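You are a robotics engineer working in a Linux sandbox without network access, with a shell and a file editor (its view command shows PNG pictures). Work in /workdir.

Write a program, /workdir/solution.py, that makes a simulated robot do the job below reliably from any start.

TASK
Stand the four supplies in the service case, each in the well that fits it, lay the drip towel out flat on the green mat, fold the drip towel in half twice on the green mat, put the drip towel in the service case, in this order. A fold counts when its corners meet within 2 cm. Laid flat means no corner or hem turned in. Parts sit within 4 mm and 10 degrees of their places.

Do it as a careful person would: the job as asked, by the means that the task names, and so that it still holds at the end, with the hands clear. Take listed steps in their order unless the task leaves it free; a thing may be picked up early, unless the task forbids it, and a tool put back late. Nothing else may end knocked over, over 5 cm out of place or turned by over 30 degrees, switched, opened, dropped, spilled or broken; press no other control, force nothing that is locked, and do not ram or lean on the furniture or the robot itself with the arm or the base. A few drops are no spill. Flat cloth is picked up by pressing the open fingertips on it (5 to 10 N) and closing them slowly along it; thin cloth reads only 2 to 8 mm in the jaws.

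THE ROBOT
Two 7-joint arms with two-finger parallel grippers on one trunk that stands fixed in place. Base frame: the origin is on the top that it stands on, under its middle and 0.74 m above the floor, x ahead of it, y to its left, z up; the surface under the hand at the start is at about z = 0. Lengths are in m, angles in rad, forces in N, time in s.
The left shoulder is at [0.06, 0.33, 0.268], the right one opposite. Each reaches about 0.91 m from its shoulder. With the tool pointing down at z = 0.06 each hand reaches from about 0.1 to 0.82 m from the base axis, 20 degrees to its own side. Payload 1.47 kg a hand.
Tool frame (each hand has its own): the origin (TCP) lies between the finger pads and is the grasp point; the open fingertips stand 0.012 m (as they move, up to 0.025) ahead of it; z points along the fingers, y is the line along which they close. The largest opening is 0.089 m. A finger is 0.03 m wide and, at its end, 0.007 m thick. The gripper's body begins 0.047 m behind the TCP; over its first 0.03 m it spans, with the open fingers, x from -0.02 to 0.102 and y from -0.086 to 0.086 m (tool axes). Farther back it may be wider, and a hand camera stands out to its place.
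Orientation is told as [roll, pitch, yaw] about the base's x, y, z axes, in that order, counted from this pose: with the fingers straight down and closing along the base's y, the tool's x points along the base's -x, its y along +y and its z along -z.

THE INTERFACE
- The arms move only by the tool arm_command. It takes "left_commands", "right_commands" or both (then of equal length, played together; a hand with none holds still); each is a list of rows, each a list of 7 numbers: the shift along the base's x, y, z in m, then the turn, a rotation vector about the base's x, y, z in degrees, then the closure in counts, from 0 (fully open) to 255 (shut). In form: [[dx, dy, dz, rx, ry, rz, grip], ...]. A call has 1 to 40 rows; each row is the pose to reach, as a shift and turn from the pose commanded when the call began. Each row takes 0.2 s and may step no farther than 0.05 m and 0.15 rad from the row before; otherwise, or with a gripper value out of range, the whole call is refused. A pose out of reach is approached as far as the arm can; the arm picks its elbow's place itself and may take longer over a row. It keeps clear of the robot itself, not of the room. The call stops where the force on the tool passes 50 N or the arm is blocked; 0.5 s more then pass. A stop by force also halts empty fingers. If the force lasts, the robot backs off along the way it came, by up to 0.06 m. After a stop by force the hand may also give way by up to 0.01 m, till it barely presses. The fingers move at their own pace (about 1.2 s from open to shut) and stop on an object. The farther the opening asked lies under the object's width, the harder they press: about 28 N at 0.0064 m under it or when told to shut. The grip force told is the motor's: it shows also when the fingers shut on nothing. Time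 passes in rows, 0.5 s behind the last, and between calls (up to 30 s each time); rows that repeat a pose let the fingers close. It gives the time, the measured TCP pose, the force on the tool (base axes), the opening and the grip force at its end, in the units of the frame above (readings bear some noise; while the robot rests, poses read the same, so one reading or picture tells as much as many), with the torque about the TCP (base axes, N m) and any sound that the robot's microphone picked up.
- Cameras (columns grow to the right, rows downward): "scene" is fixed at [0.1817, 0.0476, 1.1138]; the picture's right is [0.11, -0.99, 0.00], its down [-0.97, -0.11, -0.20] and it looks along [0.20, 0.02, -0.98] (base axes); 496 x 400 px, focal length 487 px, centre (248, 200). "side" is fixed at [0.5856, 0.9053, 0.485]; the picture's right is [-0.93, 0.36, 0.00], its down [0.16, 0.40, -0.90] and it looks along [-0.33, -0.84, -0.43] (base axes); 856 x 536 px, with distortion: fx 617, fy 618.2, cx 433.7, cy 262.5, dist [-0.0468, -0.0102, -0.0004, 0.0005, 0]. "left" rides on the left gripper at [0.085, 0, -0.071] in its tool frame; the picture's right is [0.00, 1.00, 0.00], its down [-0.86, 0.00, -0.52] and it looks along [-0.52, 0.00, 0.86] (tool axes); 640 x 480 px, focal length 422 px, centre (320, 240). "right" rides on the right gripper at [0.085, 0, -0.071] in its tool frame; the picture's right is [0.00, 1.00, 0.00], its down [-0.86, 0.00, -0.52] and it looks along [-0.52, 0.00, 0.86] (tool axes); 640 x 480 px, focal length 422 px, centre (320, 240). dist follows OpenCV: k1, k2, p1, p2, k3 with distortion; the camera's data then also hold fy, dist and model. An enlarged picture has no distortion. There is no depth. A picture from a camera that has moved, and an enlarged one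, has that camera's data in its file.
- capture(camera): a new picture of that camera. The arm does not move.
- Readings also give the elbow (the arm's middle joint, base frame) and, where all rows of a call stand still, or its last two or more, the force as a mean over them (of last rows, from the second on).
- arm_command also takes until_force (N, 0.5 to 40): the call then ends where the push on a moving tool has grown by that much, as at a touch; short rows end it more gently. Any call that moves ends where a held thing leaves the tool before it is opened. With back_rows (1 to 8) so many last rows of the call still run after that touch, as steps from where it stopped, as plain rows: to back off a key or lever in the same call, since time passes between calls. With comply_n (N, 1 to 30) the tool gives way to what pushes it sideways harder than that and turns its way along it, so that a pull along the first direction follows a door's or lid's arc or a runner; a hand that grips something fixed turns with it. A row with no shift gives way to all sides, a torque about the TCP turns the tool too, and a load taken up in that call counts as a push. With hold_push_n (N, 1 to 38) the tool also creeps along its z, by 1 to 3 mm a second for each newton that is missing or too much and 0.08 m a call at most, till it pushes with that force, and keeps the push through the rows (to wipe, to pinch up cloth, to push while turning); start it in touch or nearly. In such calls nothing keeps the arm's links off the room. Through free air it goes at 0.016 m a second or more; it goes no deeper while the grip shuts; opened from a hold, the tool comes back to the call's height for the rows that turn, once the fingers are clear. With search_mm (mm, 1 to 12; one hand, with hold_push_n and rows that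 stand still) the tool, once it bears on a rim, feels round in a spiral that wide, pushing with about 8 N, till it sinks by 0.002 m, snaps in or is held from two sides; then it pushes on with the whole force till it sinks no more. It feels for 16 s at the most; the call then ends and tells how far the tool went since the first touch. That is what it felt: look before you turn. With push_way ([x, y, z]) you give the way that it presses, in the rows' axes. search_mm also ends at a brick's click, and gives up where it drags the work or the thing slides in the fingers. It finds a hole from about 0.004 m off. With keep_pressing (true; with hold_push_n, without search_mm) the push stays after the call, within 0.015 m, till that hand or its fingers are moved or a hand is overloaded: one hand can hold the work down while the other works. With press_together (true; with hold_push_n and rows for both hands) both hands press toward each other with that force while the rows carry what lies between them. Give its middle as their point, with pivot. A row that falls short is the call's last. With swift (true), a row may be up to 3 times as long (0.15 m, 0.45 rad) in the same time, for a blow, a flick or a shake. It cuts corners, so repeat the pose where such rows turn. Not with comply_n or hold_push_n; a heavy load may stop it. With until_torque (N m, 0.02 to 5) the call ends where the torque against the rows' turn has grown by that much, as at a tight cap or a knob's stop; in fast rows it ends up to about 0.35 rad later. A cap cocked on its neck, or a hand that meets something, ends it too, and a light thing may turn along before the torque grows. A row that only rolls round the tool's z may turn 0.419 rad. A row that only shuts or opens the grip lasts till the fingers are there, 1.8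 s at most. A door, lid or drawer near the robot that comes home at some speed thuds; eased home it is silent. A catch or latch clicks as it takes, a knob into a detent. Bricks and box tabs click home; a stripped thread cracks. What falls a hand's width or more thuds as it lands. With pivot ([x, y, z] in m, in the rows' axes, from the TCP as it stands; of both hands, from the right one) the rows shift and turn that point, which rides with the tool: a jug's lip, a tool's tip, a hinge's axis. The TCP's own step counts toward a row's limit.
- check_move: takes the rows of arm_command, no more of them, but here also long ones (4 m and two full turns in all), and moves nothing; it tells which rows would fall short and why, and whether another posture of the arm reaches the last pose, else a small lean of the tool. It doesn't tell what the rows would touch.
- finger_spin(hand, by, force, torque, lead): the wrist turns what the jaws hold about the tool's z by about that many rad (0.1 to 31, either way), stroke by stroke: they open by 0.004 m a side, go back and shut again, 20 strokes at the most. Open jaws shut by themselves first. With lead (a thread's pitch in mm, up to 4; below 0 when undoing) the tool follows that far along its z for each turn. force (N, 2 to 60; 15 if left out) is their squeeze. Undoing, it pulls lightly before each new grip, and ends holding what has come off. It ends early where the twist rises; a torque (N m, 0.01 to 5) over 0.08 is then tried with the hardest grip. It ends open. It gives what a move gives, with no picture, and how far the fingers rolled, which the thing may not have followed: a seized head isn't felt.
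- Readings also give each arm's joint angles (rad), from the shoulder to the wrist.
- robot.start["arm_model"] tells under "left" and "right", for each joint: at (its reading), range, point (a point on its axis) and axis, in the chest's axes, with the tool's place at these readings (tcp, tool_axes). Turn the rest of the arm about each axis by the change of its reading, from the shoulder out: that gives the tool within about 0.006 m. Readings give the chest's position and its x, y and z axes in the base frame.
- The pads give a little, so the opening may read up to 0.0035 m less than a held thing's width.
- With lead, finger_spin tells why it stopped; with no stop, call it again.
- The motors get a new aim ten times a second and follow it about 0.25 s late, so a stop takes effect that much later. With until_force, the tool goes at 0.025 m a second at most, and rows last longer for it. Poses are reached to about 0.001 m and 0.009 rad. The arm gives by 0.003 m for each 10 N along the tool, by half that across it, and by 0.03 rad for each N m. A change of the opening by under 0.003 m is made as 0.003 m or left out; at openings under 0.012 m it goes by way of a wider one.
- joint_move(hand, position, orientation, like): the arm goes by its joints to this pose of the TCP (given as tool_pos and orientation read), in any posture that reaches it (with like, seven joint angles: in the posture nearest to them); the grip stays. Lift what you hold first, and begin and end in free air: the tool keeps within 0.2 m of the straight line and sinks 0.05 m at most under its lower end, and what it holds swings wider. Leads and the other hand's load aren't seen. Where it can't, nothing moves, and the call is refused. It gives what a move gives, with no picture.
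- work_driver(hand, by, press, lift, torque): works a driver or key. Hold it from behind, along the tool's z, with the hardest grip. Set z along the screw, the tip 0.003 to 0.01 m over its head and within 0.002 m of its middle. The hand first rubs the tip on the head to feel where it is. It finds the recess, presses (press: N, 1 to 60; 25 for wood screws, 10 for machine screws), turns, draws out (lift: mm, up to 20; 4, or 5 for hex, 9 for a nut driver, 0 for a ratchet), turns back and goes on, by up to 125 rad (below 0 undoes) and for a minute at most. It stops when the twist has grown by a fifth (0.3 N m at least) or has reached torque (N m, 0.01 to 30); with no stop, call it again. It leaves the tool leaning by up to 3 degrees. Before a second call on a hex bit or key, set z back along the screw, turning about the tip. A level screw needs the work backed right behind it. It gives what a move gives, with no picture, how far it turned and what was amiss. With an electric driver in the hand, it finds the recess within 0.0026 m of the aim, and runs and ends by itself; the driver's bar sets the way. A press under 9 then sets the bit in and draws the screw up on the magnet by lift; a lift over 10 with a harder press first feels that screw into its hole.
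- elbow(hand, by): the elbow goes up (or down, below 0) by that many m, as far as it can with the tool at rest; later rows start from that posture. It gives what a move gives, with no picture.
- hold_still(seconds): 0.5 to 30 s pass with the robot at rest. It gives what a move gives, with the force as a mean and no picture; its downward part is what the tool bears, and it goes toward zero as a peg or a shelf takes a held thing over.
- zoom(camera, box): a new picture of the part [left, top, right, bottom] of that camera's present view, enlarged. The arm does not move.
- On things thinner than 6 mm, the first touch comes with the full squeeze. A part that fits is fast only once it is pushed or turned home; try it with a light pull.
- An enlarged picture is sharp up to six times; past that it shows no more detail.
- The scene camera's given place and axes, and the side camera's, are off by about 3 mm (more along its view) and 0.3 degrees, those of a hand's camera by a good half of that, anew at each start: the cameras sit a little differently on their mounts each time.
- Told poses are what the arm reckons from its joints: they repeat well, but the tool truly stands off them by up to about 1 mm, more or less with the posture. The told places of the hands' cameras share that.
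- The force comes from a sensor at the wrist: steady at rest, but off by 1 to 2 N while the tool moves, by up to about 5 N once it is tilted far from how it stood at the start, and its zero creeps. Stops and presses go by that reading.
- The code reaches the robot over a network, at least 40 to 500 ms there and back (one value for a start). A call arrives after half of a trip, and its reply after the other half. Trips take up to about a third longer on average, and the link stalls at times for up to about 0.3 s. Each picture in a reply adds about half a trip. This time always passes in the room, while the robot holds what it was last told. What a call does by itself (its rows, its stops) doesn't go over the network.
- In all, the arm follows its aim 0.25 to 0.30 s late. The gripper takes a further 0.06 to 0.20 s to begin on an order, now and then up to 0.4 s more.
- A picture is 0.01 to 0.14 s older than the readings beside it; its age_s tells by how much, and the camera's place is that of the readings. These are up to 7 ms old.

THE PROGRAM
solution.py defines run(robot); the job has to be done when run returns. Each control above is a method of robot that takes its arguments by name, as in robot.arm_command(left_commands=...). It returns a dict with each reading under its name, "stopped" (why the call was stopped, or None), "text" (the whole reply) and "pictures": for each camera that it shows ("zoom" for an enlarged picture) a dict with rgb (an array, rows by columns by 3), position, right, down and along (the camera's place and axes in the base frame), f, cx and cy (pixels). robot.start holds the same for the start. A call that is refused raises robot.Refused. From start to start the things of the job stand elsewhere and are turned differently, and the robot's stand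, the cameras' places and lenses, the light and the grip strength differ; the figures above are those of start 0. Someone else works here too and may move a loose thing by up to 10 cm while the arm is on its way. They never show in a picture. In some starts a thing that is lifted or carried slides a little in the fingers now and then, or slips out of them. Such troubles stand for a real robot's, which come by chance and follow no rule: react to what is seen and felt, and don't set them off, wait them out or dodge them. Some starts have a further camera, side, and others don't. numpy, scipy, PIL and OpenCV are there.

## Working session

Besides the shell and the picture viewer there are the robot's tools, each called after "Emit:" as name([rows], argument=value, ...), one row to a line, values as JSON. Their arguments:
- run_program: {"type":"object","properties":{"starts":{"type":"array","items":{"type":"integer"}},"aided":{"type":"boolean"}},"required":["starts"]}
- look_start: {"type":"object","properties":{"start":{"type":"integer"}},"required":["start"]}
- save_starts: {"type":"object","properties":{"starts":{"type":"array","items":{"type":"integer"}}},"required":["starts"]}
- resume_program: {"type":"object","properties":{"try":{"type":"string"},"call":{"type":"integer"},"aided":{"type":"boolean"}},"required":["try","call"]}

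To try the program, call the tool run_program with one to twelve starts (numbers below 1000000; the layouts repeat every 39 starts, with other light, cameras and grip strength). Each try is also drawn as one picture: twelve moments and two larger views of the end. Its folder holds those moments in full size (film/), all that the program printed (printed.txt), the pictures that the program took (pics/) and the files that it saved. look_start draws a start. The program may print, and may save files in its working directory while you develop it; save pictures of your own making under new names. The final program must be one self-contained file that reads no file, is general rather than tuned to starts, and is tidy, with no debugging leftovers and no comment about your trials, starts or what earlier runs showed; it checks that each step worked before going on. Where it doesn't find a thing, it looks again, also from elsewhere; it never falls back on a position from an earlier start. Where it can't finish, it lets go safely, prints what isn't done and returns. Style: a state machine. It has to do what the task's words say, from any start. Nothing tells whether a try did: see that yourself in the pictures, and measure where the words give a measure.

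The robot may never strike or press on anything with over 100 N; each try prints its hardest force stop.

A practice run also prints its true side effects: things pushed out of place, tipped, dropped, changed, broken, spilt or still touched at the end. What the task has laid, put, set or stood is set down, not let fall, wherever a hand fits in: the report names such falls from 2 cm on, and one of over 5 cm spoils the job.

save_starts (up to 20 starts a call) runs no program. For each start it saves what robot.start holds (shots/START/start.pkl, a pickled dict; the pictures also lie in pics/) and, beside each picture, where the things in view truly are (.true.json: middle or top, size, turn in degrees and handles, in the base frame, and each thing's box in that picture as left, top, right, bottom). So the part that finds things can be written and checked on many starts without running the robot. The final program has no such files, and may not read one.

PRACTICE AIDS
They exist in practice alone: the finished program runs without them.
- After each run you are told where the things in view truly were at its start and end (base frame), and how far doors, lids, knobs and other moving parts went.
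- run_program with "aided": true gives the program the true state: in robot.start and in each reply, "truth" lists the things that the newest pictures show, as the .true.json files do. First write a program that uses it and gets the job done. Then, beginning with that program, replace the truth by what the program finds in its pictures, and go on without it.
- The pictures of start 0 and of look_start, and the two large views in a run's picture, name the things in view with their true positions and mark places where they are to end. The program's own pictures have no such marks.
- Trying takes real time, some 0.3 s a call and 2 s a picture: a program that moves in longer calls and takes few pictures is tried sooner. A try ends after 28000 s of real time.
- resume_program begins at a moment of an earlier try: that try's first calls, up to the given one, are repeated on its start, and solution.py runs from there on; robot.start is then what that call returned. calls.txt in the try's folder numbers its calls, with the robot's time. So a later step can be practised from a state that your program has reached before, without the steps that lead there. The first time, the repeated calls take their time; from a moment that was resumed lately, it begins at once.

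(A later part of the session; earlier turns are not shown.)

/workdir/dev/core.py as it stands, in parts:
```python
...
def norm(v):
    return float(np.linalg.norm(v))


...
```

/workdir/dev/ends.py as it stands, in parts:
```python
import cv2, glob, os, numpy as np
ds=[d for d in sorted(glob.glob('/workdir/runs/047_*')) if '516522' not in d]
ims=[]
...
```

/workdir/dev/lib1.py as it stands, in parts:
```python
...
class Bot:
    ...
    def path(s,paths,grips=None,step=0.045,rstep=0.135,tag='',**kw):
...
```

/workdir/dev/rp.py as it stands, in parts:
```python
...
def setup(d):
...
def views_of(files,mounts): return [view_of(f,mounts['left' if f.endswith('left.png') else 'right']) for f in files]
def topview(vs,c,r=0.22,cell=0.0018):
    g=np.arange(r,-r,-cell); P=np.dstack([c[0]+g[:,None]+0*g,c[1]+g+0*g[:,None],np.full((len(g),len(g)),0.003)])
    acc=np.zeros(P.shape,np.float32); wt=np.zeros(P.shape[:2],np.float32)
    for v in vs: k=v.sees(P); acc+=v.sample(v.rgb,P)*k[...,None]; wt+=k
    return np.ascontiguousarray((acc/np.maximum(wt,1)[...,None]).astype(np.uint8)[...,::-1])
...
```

View /workdir/dev/ends047.png

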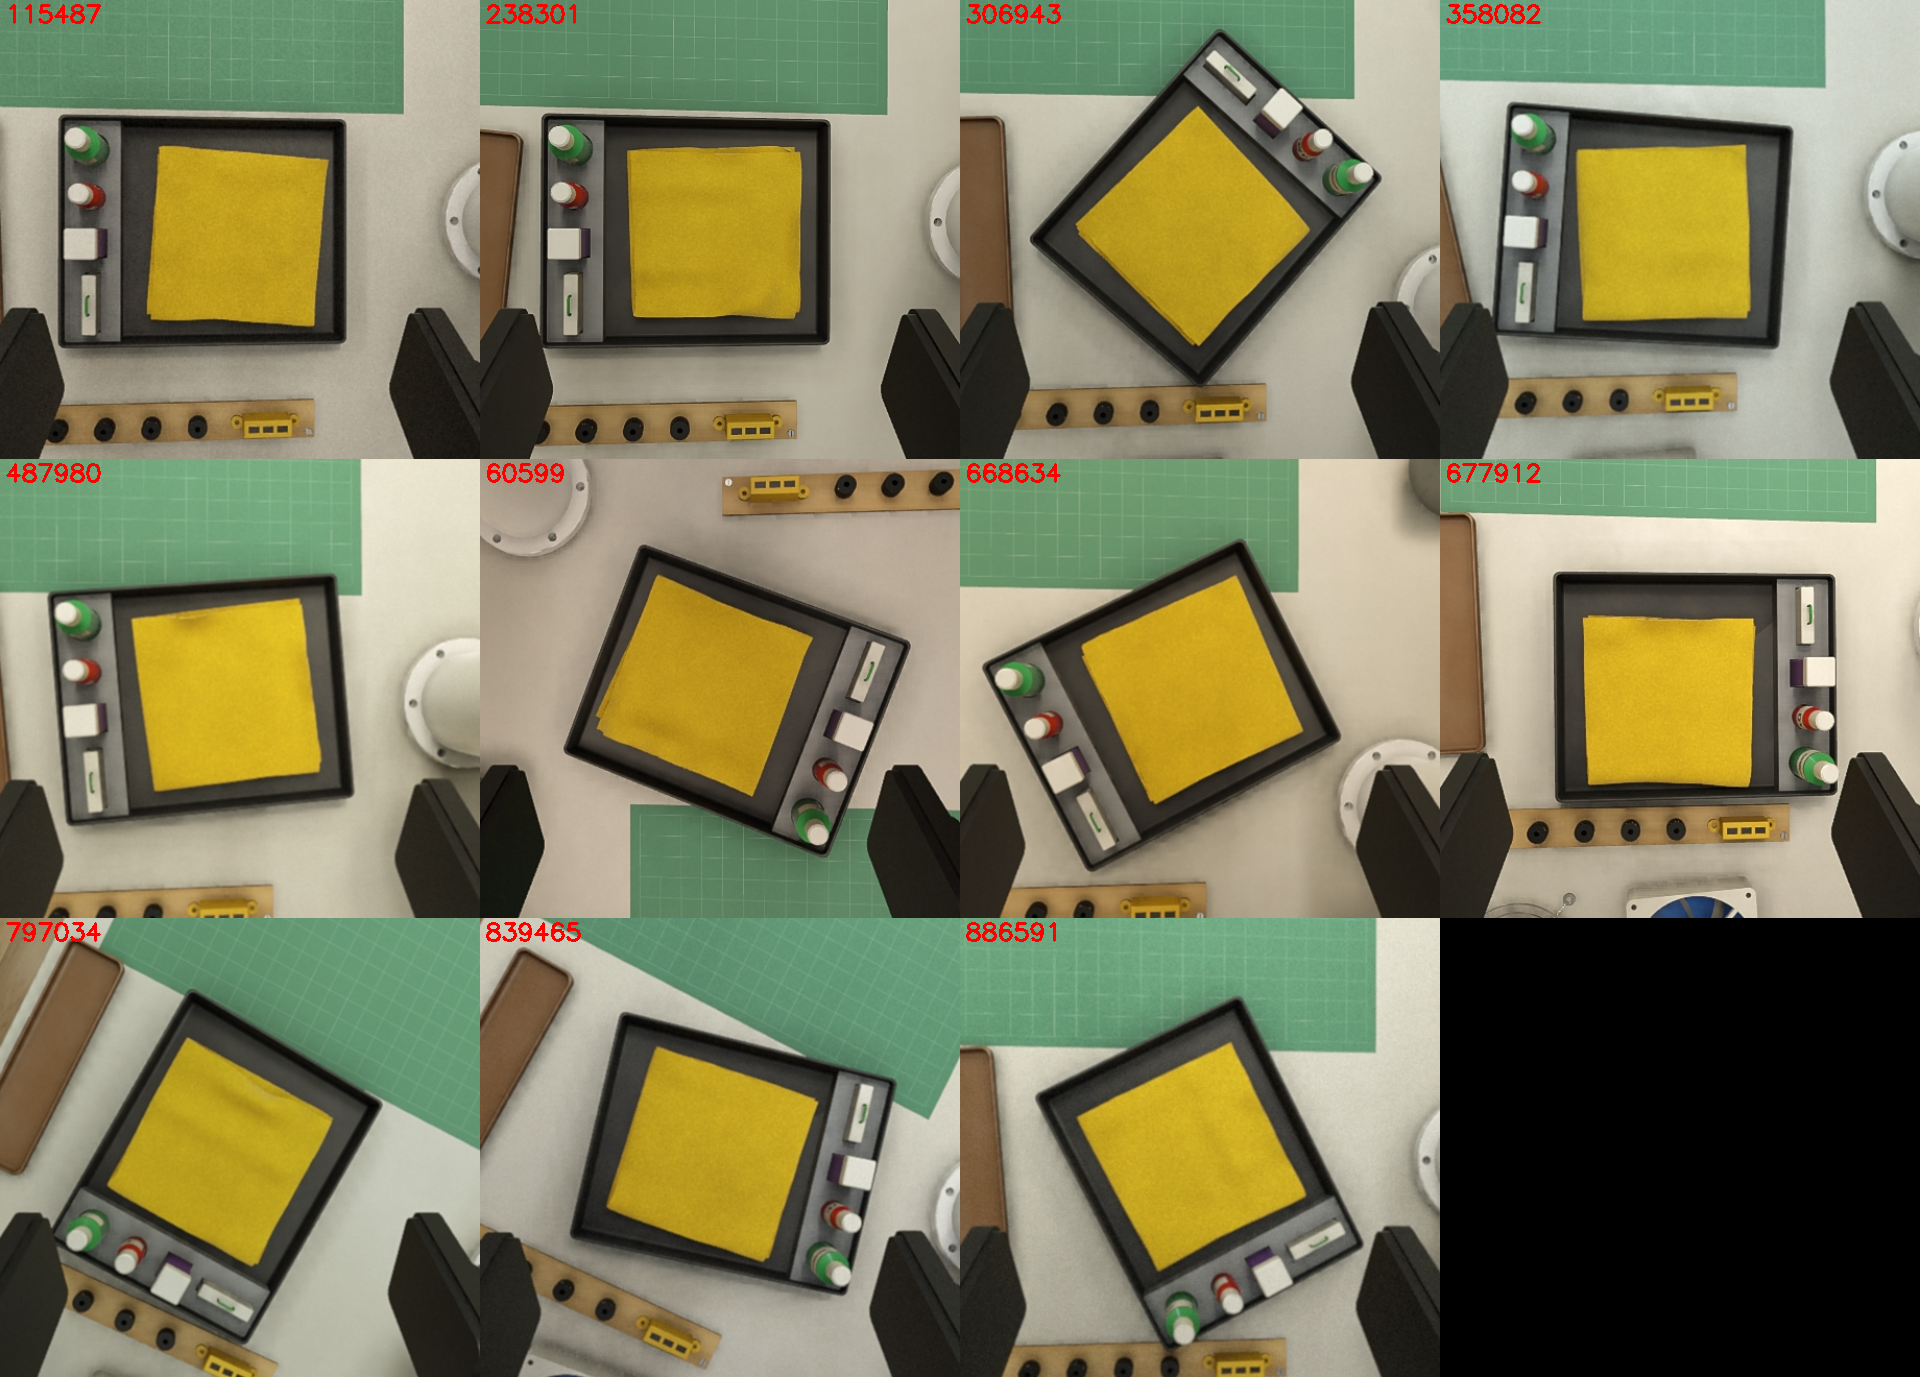

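View /workdir/dev/truth047_0.png

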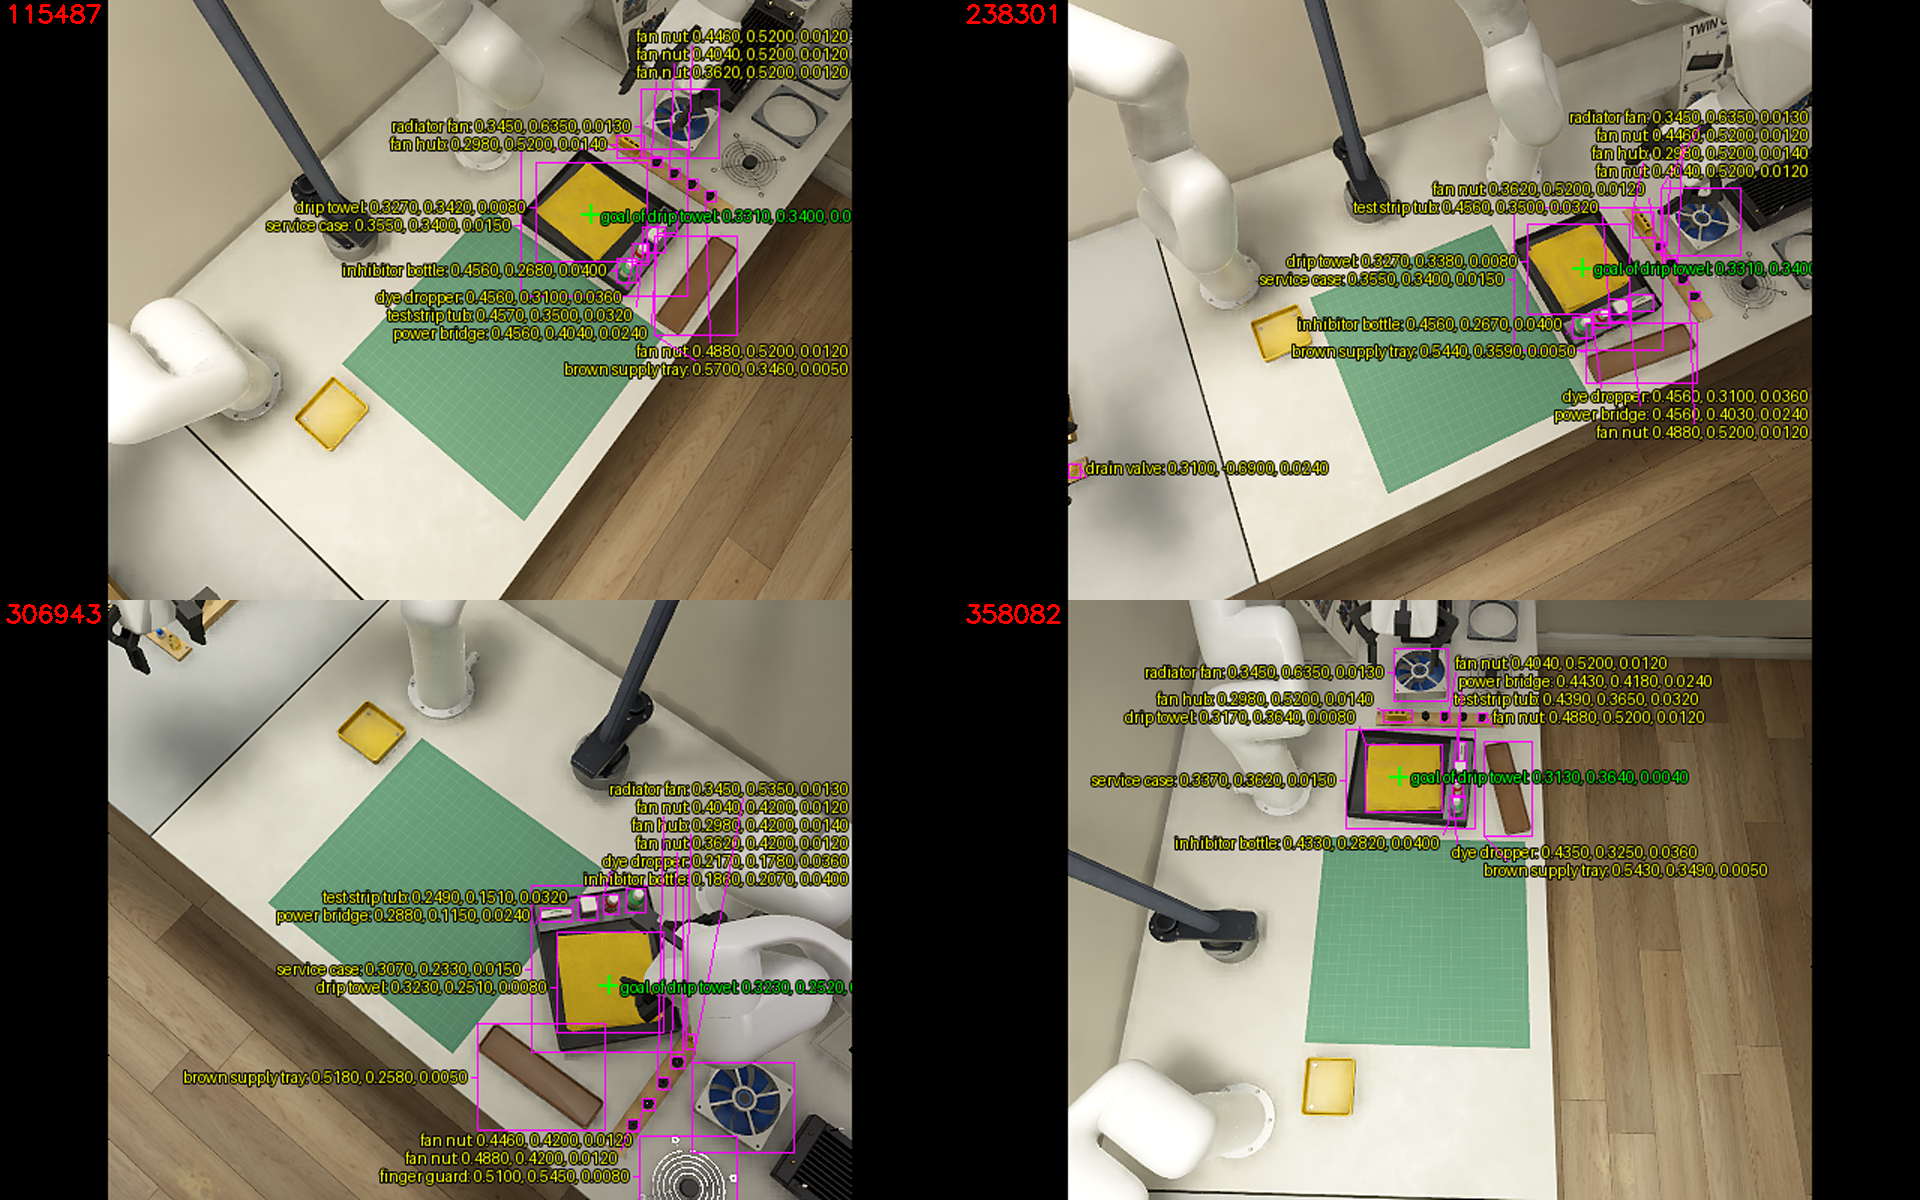

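View /workdir/dev/truth047_1.png

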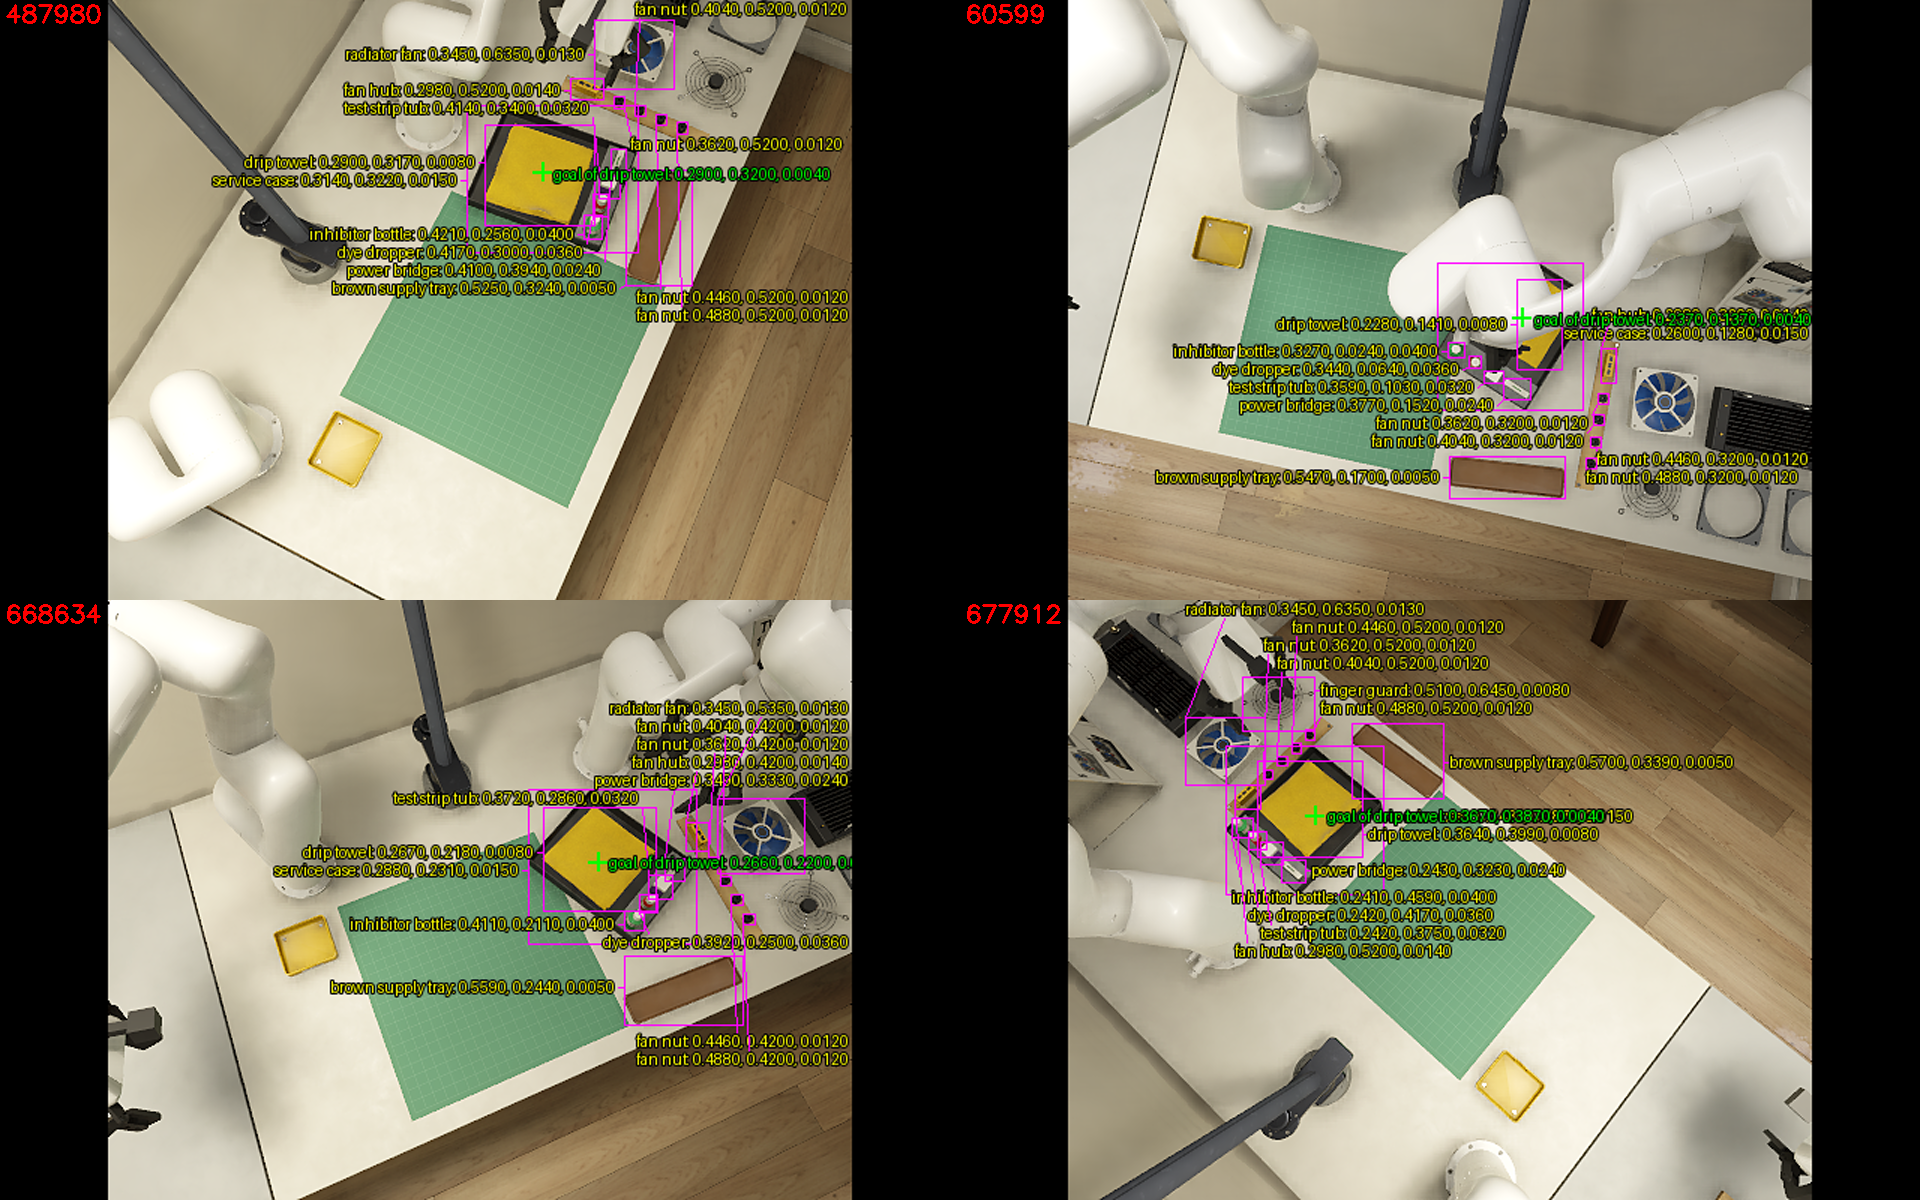

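View /workdir/dev/truth047_2.png

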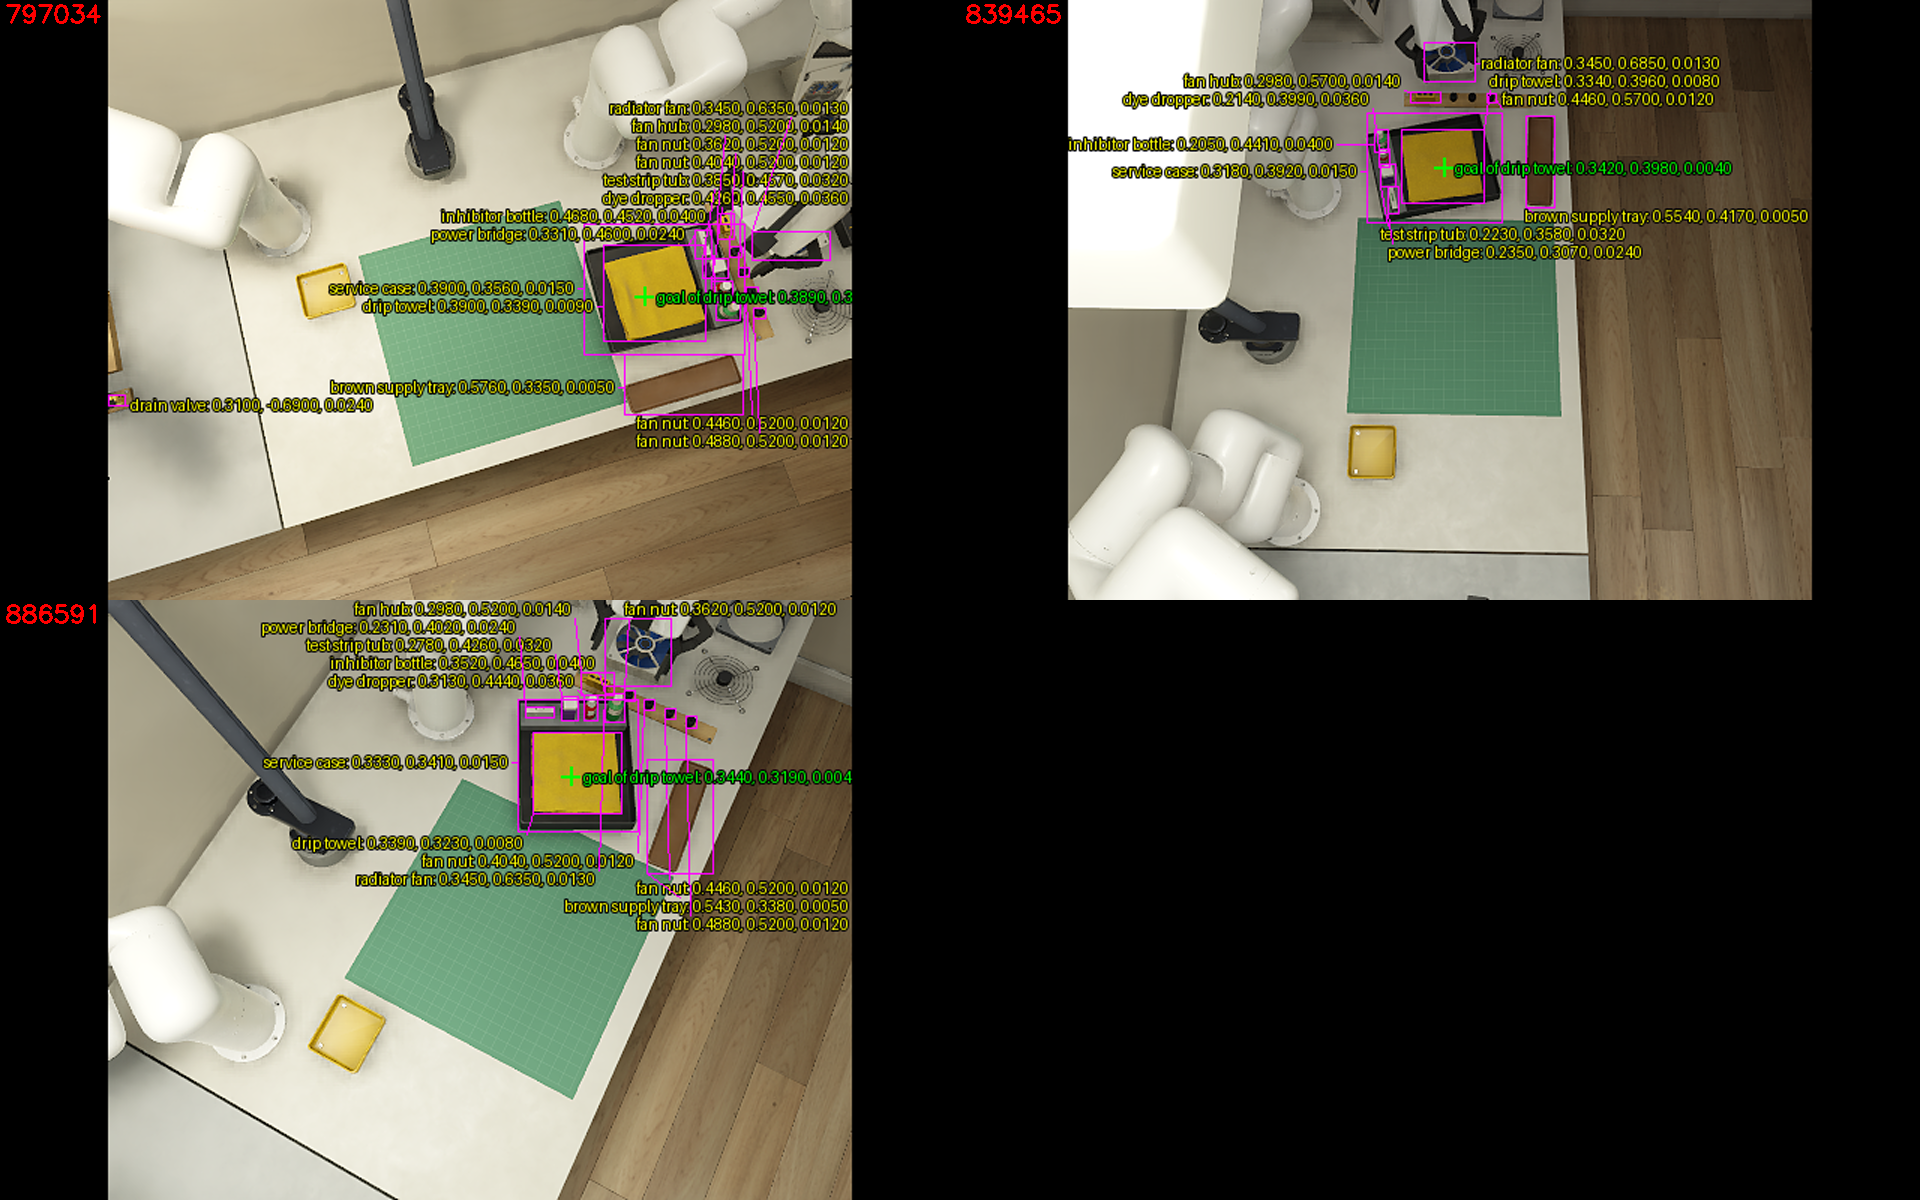

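```bash
cd /workdir; nproc; ls -d runs/047_* | grep -v 516522 | xargs -P 4 -I{} sh -c 'timeout 500 python3 dev/rp.py {} >/dev/null 2>&1'; for d in runs/047_*; do case $d in *516522) continue;; esac; echo "== $d"; tail -6 $d/rp.txt; done
```

```text
2
== runs/047_start115487
581: 0.649 [229. 311.] g[ 4.  8. 23. 10.] d22 off-23 -> None
603: 0.990 [318. 319.] g[ 3. 10. 10.  4.] d9 off-23 -> 0
619: 0.499 [161. 318.] g[7. 8. 7. 5.] d6 off-33 -> 1
640: 0.259 [165. 165.] g[5. 8. 8. 6.] d6 off-29 -> 2
660: CASE [165. 167.] g[7. 6. 3. 4.] d5 L1.8
664: CASE [164. 167.] g[5. 6. 3. 4.] d5 L1.9
== runs/047_start238301
743: 0.902 [315. 301.] g[ 2. 35.  7. 21.] d25 off-27 -> None
759: 0.936 [310. 320.] g[ 8.  5. 28.  3.] d26 off-33 -> None
781: 0.972 [315. 317.] g[ 6. 12.  1. 12.] d9 off-17 -> 0
797: 0.498 [159. 317.] g[7. 6. 5. 5.] d6 off-37 -> 1
817: 0.255 [162. 166.] g[ 2. 11.  6.  3.] d10 off-35 -> 2
841: CASE [166. 166.] g[8. 7. 7. 7.] d6 L1.9
== runs/047_start306943
191: 0.889 [288. 320.] g[12.  3. 11.  2.] d10 off-30 -> None
215: 0.982 [318. 320.] g[6. 3. 2. 8.] d11 off-17 -> 0
233: 0.498 [161. 316.] g[5. 4. 6. 6.] d5 off-30 -> 1
255: 0.256 [162. 162.] g[7. 3. 7. 7.] d5 off-33 -> 2
276: CASE [169. 167.] g[6. 9. 4. 5.] d7 L2.0
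280: CASE [168. 166.] g[6. 8. 3. 5.] d5 L1.9
== runs/047_start358082
154: 0.218 [242. 146.] g[19. 61. 11. 47.] d63 off180 -> None
173: 0.638 [309. 258.] g[97. 49.  9.  6.] d69 off9 -> None
198: 0.982 [316. 313.] g[10.  4.  7.  4.] d7 off5 -> 0
216: 0.497 [161. 318.] g[6. 5. 6. 4.] d6 off-36 -> 1
238: 0.259 [163. 164.] g[2. 8. 5. 4.] d8 off-28 -> 2
264: CASE [165. 168.] g[8. 7. 3. 4.] d6 L1.9
== runs/047_start487980
210: 0.812 [316. 296.] g[ 5.  9. 60.  8.] d53 off16 -> None
229: 0.956 [313. 316.] g[ 4. 11.  3.  7.] d14 off-37 -> None
252: 0.983 [314. 324.] g[10.  2.  2.  5.] d10 off-19 -> 0
269: 0.500 [161. 319.] g[6. 8. 8. 5.] d7 off-36 -> 1
291: 0.261 [166. 160.] g[10.  7.  5.  7.] d7 off-32 -> 2
316: CASE [165. 170.] g[7. 5. 4. 4.] d4 L1.7
== runs/047_start60599
523: 0.832 [316. 314.] g[  8.  12. 111.   8.] d84 off27 -> None
568: 0.976 [313. 324.] g[ 8.  3.  2. 11.] d10 off-19 -> 0
585: 0.505 [162. 321.] g[9. 6. 6. 6.] d7 off-35 -> 1
606: 0.260 [162. 172.] g[ 2. 10. 11. 10.] d9 off-30 -> 2
626: CASE [169. 166.] g[8. 3. 9. 5.] d6 L2.0
631: CASE [170. 166.] g[7. 6. 9. 3.] d6 L1.9
== runs/047_start668634
237: 0.971 [318. 320.] g[10.  2. 14.  9.] d19 off3 -> None
261: 1.000 [318. 318.] g[3. 5. 3. 9.] d6 off-34 -> 0
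279: 0.508 [161. 319.] g[5. 6. 5. 6.] d5 off-37 -> 1
301: 0.262 [166. 163.] g[9. 6. 7. 8.] d6 off-32 -> 2
322: CASE [169. 169.] g[5. 7. 5. 6.] d5 L1.7
326: CASE [167. 167.] g[4. 5. 3. 6.] d4 L1.8
== runs/047_start677912
346: 0.961 [313. 316.] g[14.  8. 41.  4.] d29 off7 -> None
369: 1.003 [318. 318.] g[5. 8. 3. 5.] d5 off-22 -> 0
386: 0.507 [159. 318.] g[3. 4. 4. 4.] d3 off-34 -> 1
406: 0.253 [161. 168.] g[ 5. 13.  9.  5.] d11 off-36 -> 2
427: CASE [167. 164.] g[8. 5. 4. 4.] d6 L1.8
431: CASE [168. 164.] g[9. 6. 4. 4.] d7 L2.0
== runs/047_start797034
1202: 0.979 [316. 317.] g[12.  5. 18.  4.] d16 off-31 -> None
1223: 0.968 [312. 319.] g[12. 10. 10. 15.] d12 off-6 -> 0
1239: 0.494 [159. 317.] g[5. 3. 8. 7.] d6 off-34 -> 1
1260: 0.259 [168. 163.] g[ 2. 11.  7.  6.] d7 off-29 -> None
1280: CASE [165. 166.] g[7. 5. 5. 4.] d5 L2.8
1284: CASE [164. 166.] g[6. 4. 5. 4.] d5 L3.1
== runs/047_start839465
238: 0.669 [356. 239.] g[48.  3. 71. 52.] d52 off-13 -> None
257: 0.972 [313. 313.] g[3. 8. 2. 6.] d7 off-11 -> 0
274: 0.498 [160. 319.] g[6. 7. 4. 5.] d7 off-17 -> 1
295: 0.260 [165. 163.] g[7. 9. 5. 7.] d6 off-35 -> 2
317: CASE [166. 167.] g[9. 5. 5. 4.] d7 L2.1
321: CASE [165. 167.] g[8. 5. 5. 3.] d7 L2.0
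== runs/047_start886591
203: 0.630 [303. 303.] g[ 77. 106.  11.   5.] d79 off16 -> None
231: 0.849 [316. 297.] g[ 7.  4. 32. 47.] d39 off1 -> None
256: 0.985 [316. 314.] g[7. 7. 4. 8.] d7 off-18 -> 0
273: 0.494 [160. 317.] g[6. 6. 4. 7.] d6 off-38 -> 1
295: 0.253 [160. 160.] g[2. 6. 4. 3.] d4 off-32 -> 2
320: CASE [164. 169.] g[6. 3. 4. 4.] d4 L2.0
```

```bash
cd /workdir; cat > dev/wells047.py <<'EOF'
import numpy as np
# case middle; bridge, tub, dropper, bottle (mm, from the end labels)
T={115487:[(355,340),(456,404),(457,350),(456,310),(456,268)],
238301:[(355,340),(456,403),(456,350),(456,310),(456,267)],
306943:[(307,233),(288,115),(249,151),(217,178),(186,207)],
358082:[(337,362),(443,418),(439,365),(435,325),(433,282)],
487980:[(314,322),(410,394),(414,340),(417,300),(421,256)],
60599:[(260,128),(377,152),(359,103),(344,64),(327,24)],
668634:[(288,231),(349,333),(372,286),(392,250),(411,211)],
677912:[(343,387),(243,323),(242,375),(242,417),(241,459)],
797034:[(390,356),(331,460),(385,457),(426,455),(468,452)],
839465:[(318,392),(235,307),(223,358),(214,399),(205,441)],
886591:[(333,341),(231,402),(278,426),(313,444),(352,465)]}
W=np.array([(63.8,-100.6),(11,-100.6),(-29.7,-100.6),(-72.6,-100.6)])
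for k,v in T.items():
    P=np.array(v[1:],float)-v[0]
    best=min(((np.linalg.norm(P-W@np.array([[np.cos(a),np.sin(a)],[-np.sin(a),np.cos(a)]]),axis=1),a) for a in np.radians(np.arange(0,360,0.05))),key=lambda r:(r[0]**2).sum())
    print(k,best[0].round(1),round(np.degrees(best[1]),1))
EOF
python3 dev/wells047.py
cat > dev/flat047.py <<'EOF'
import sys; sys.path.insert(0,'/workdir/dev')
from rp import *
ims=[]
for d in sorted(glob.glob('/workdir/runs/047_*')):
    if '516522' in d: continue
    n=[int(l.split(':')[0]) for l in open(d+'/rp.txt') if l.rstrip().endswith('-> 0')][-1]
    w,mounts,ev=setup(d); vs=views_of(dict(ev)[n],mounts)
    im=cv2.resize(topview(vs,w.mat.centre,0.22,0.0009),(470,470)); cv2.putText(im,d.split('start')[1],(5,22),0,0.8,(0,0,255),2); ims.append(im)
ims.append(0*ims[0])
cv2.imwrite('/workdir/dev/flat047.png',np.vstack([np.hstack(ims[i:i+4]) for i in range(0,12,4)]))
EOF
python3 dev/flat047.py; for d in runs/047_*; do echo "$d case-rejects: $(grep -c 'CASE' $d/rp.txt) flat-count: $(grep -c -- '-> 0' $d/rp.txt) strips: $(grep -c -- '-> 1' $d/rp.txt)"; done
```

```text
115487 [0.4 1.7 0.5 0.8] 90.0
238301 [0.4 0.7 0.5 0.7] 89.8
306943 [0.7 0.9 0.8 0.6] 318.2
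358082 [0.9 1.  0.2 1.1] 85.7
487980 [1.  0.7 0.5 1.7] 94.2
60599 [0.4 1.3 0.7 1.1] 69.1
668634 [0.3 0.9 0.8 0.7] 116.7
677912 [0.5 0.6 0.9 1. ] 270.4
797034 [1.  0.3 0.7 0.4] 176.8
839465 [0.9 1.  0.9 1.4] 282.9
886591 [0.6 0.6 0.8 1.4] 207.0
runs/047_start115487 case-rejects: 2 flat-count: 2 strips: 2
runs/047_start238301 case-rejects: 4 flat-count: 3 strips: 3
runs/047_start306943 case-rejects: 2 flat-count: 1 strips: 1
runs/047_start358082 case-rejects: 1 flat-count: 1 strips: 1
runs/047_start487980 case-rejects: 1 flat-count: 1 strips: 1
runs/047_start516522 case-rejects: 2 flat-count: 5 strips: 4
runs/047_start60599 case-rejects: 2 flat-count: 3 strips: 3
runs/047_start668634 case-rejects: 2 flat-count: 1 strips: 1
runs/047_start677912 case-rejects: 2 flat-count: 2 strips: 2
runs/047_start797034 case-rejects: 2 flat-count: 5 strips: 5
runs/047_start839465 case-rejects: 2 flat-count: 1 strips: 1
runs/047_start886591 case-rejects: 1 flat-count: 1 strips: 1
```

View /workdir/dev/flat047.png

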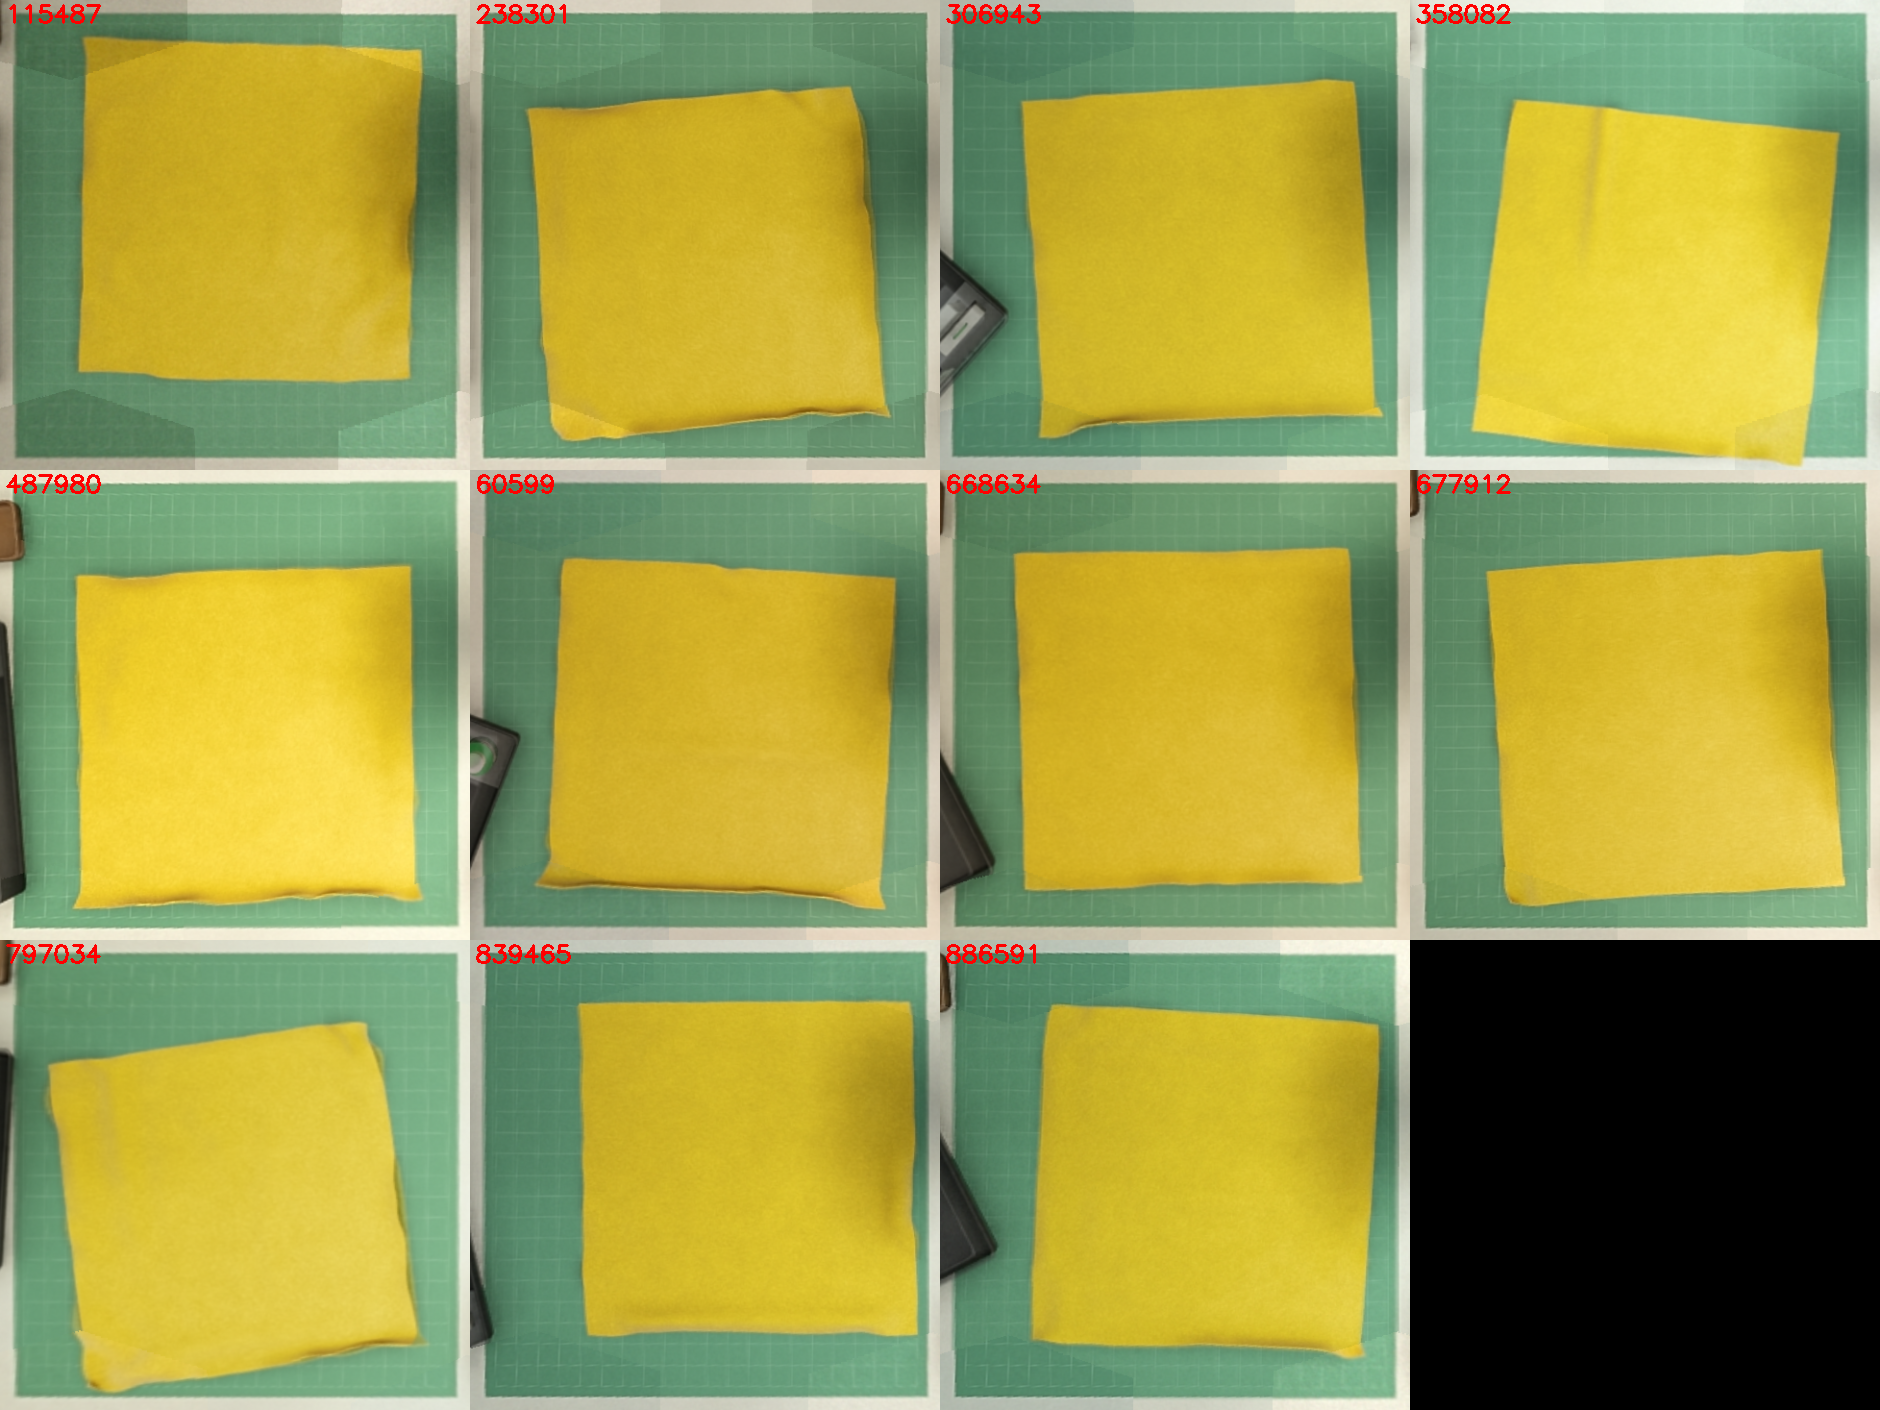

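```bash
cd /workdir; cmp solution.py runs/047_start60599/solution.py && echo "identical to the tried program"; grep -nE "dbg|open\(|pickle|imwrite|imread|truth|np\.load|np\.save|trial|start [0-9]|TODO" solution.py; grep -nE "^(import|from) " solution.py; head -20 solution.py; python3 -m pyflakes solution.py 2>&1 | head
```

```text
identical to the tried program
926:    def match(self, sights, trials, sigma):
927:        """For each trial shift and turn, the mean strength of the pictures' edges under its own."""
928:        total, count, turns = 0.0, 8, turn(trials[:, 3:]).transpose(0, 2, 1)
930:            slopes = view.sample(view.edge_map(sigma), self.pose.p + trials[:, None, :3] + (spots - self.pose.p) @ turns)
933:        return total / count + np.zeros(len(trials))
940:        trials = np.vstack([np.zeros(len(moves)), random.uniform(-1, 1, (300 * len(moves), len(moves)))])
942:            scores = self.match(sights, trials @ moves, 1.8 if step < 3 else 0.9) - 0.01 * (trials ** 2).sum(1)
943:            best = trials[np.argsort(-scores)[:12]]
945:            trials = np.vstack([best, a + 0.7 * (b - c) + random.normal(0, 0.15 * 0.75 ** step, a.shape)])
2:import collections
3:import contextlib
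4:import copy
5:import enum
6:import itertools
7:from typing import NamedTuple
9:import cv2
10:import numpy as np
11:from scipy import ndimage
12:from scipy.interpolate import BPoly
13:from scipy.optimize import least_squares
14:from scipy.spatial import ConvexHull
15:from scipy.spatial.transform import Rotation
"""Stands four supplies in a service case, then spreads, folds and stows a drip towel."""
import collections
import contextlib
import copy
import enum
import itertools
from typing import NamedTuple

import cv2
import numpy as np
from scipy import ndimage
from scipy.interpolate import BPoly
from scipy.optimize import least_squares
from scipy.spatial import ConvexHull
from scipy.spatial.transform import Rotation

HANDS = ("left", "right")
SIDE = {"left": 1.0, "right": -1.0}
OTHER = {"left": "right", "right": "left"}
UP = np.array([0.0, 0.0, 1.0])
python3.13: No module named pyflakes
```

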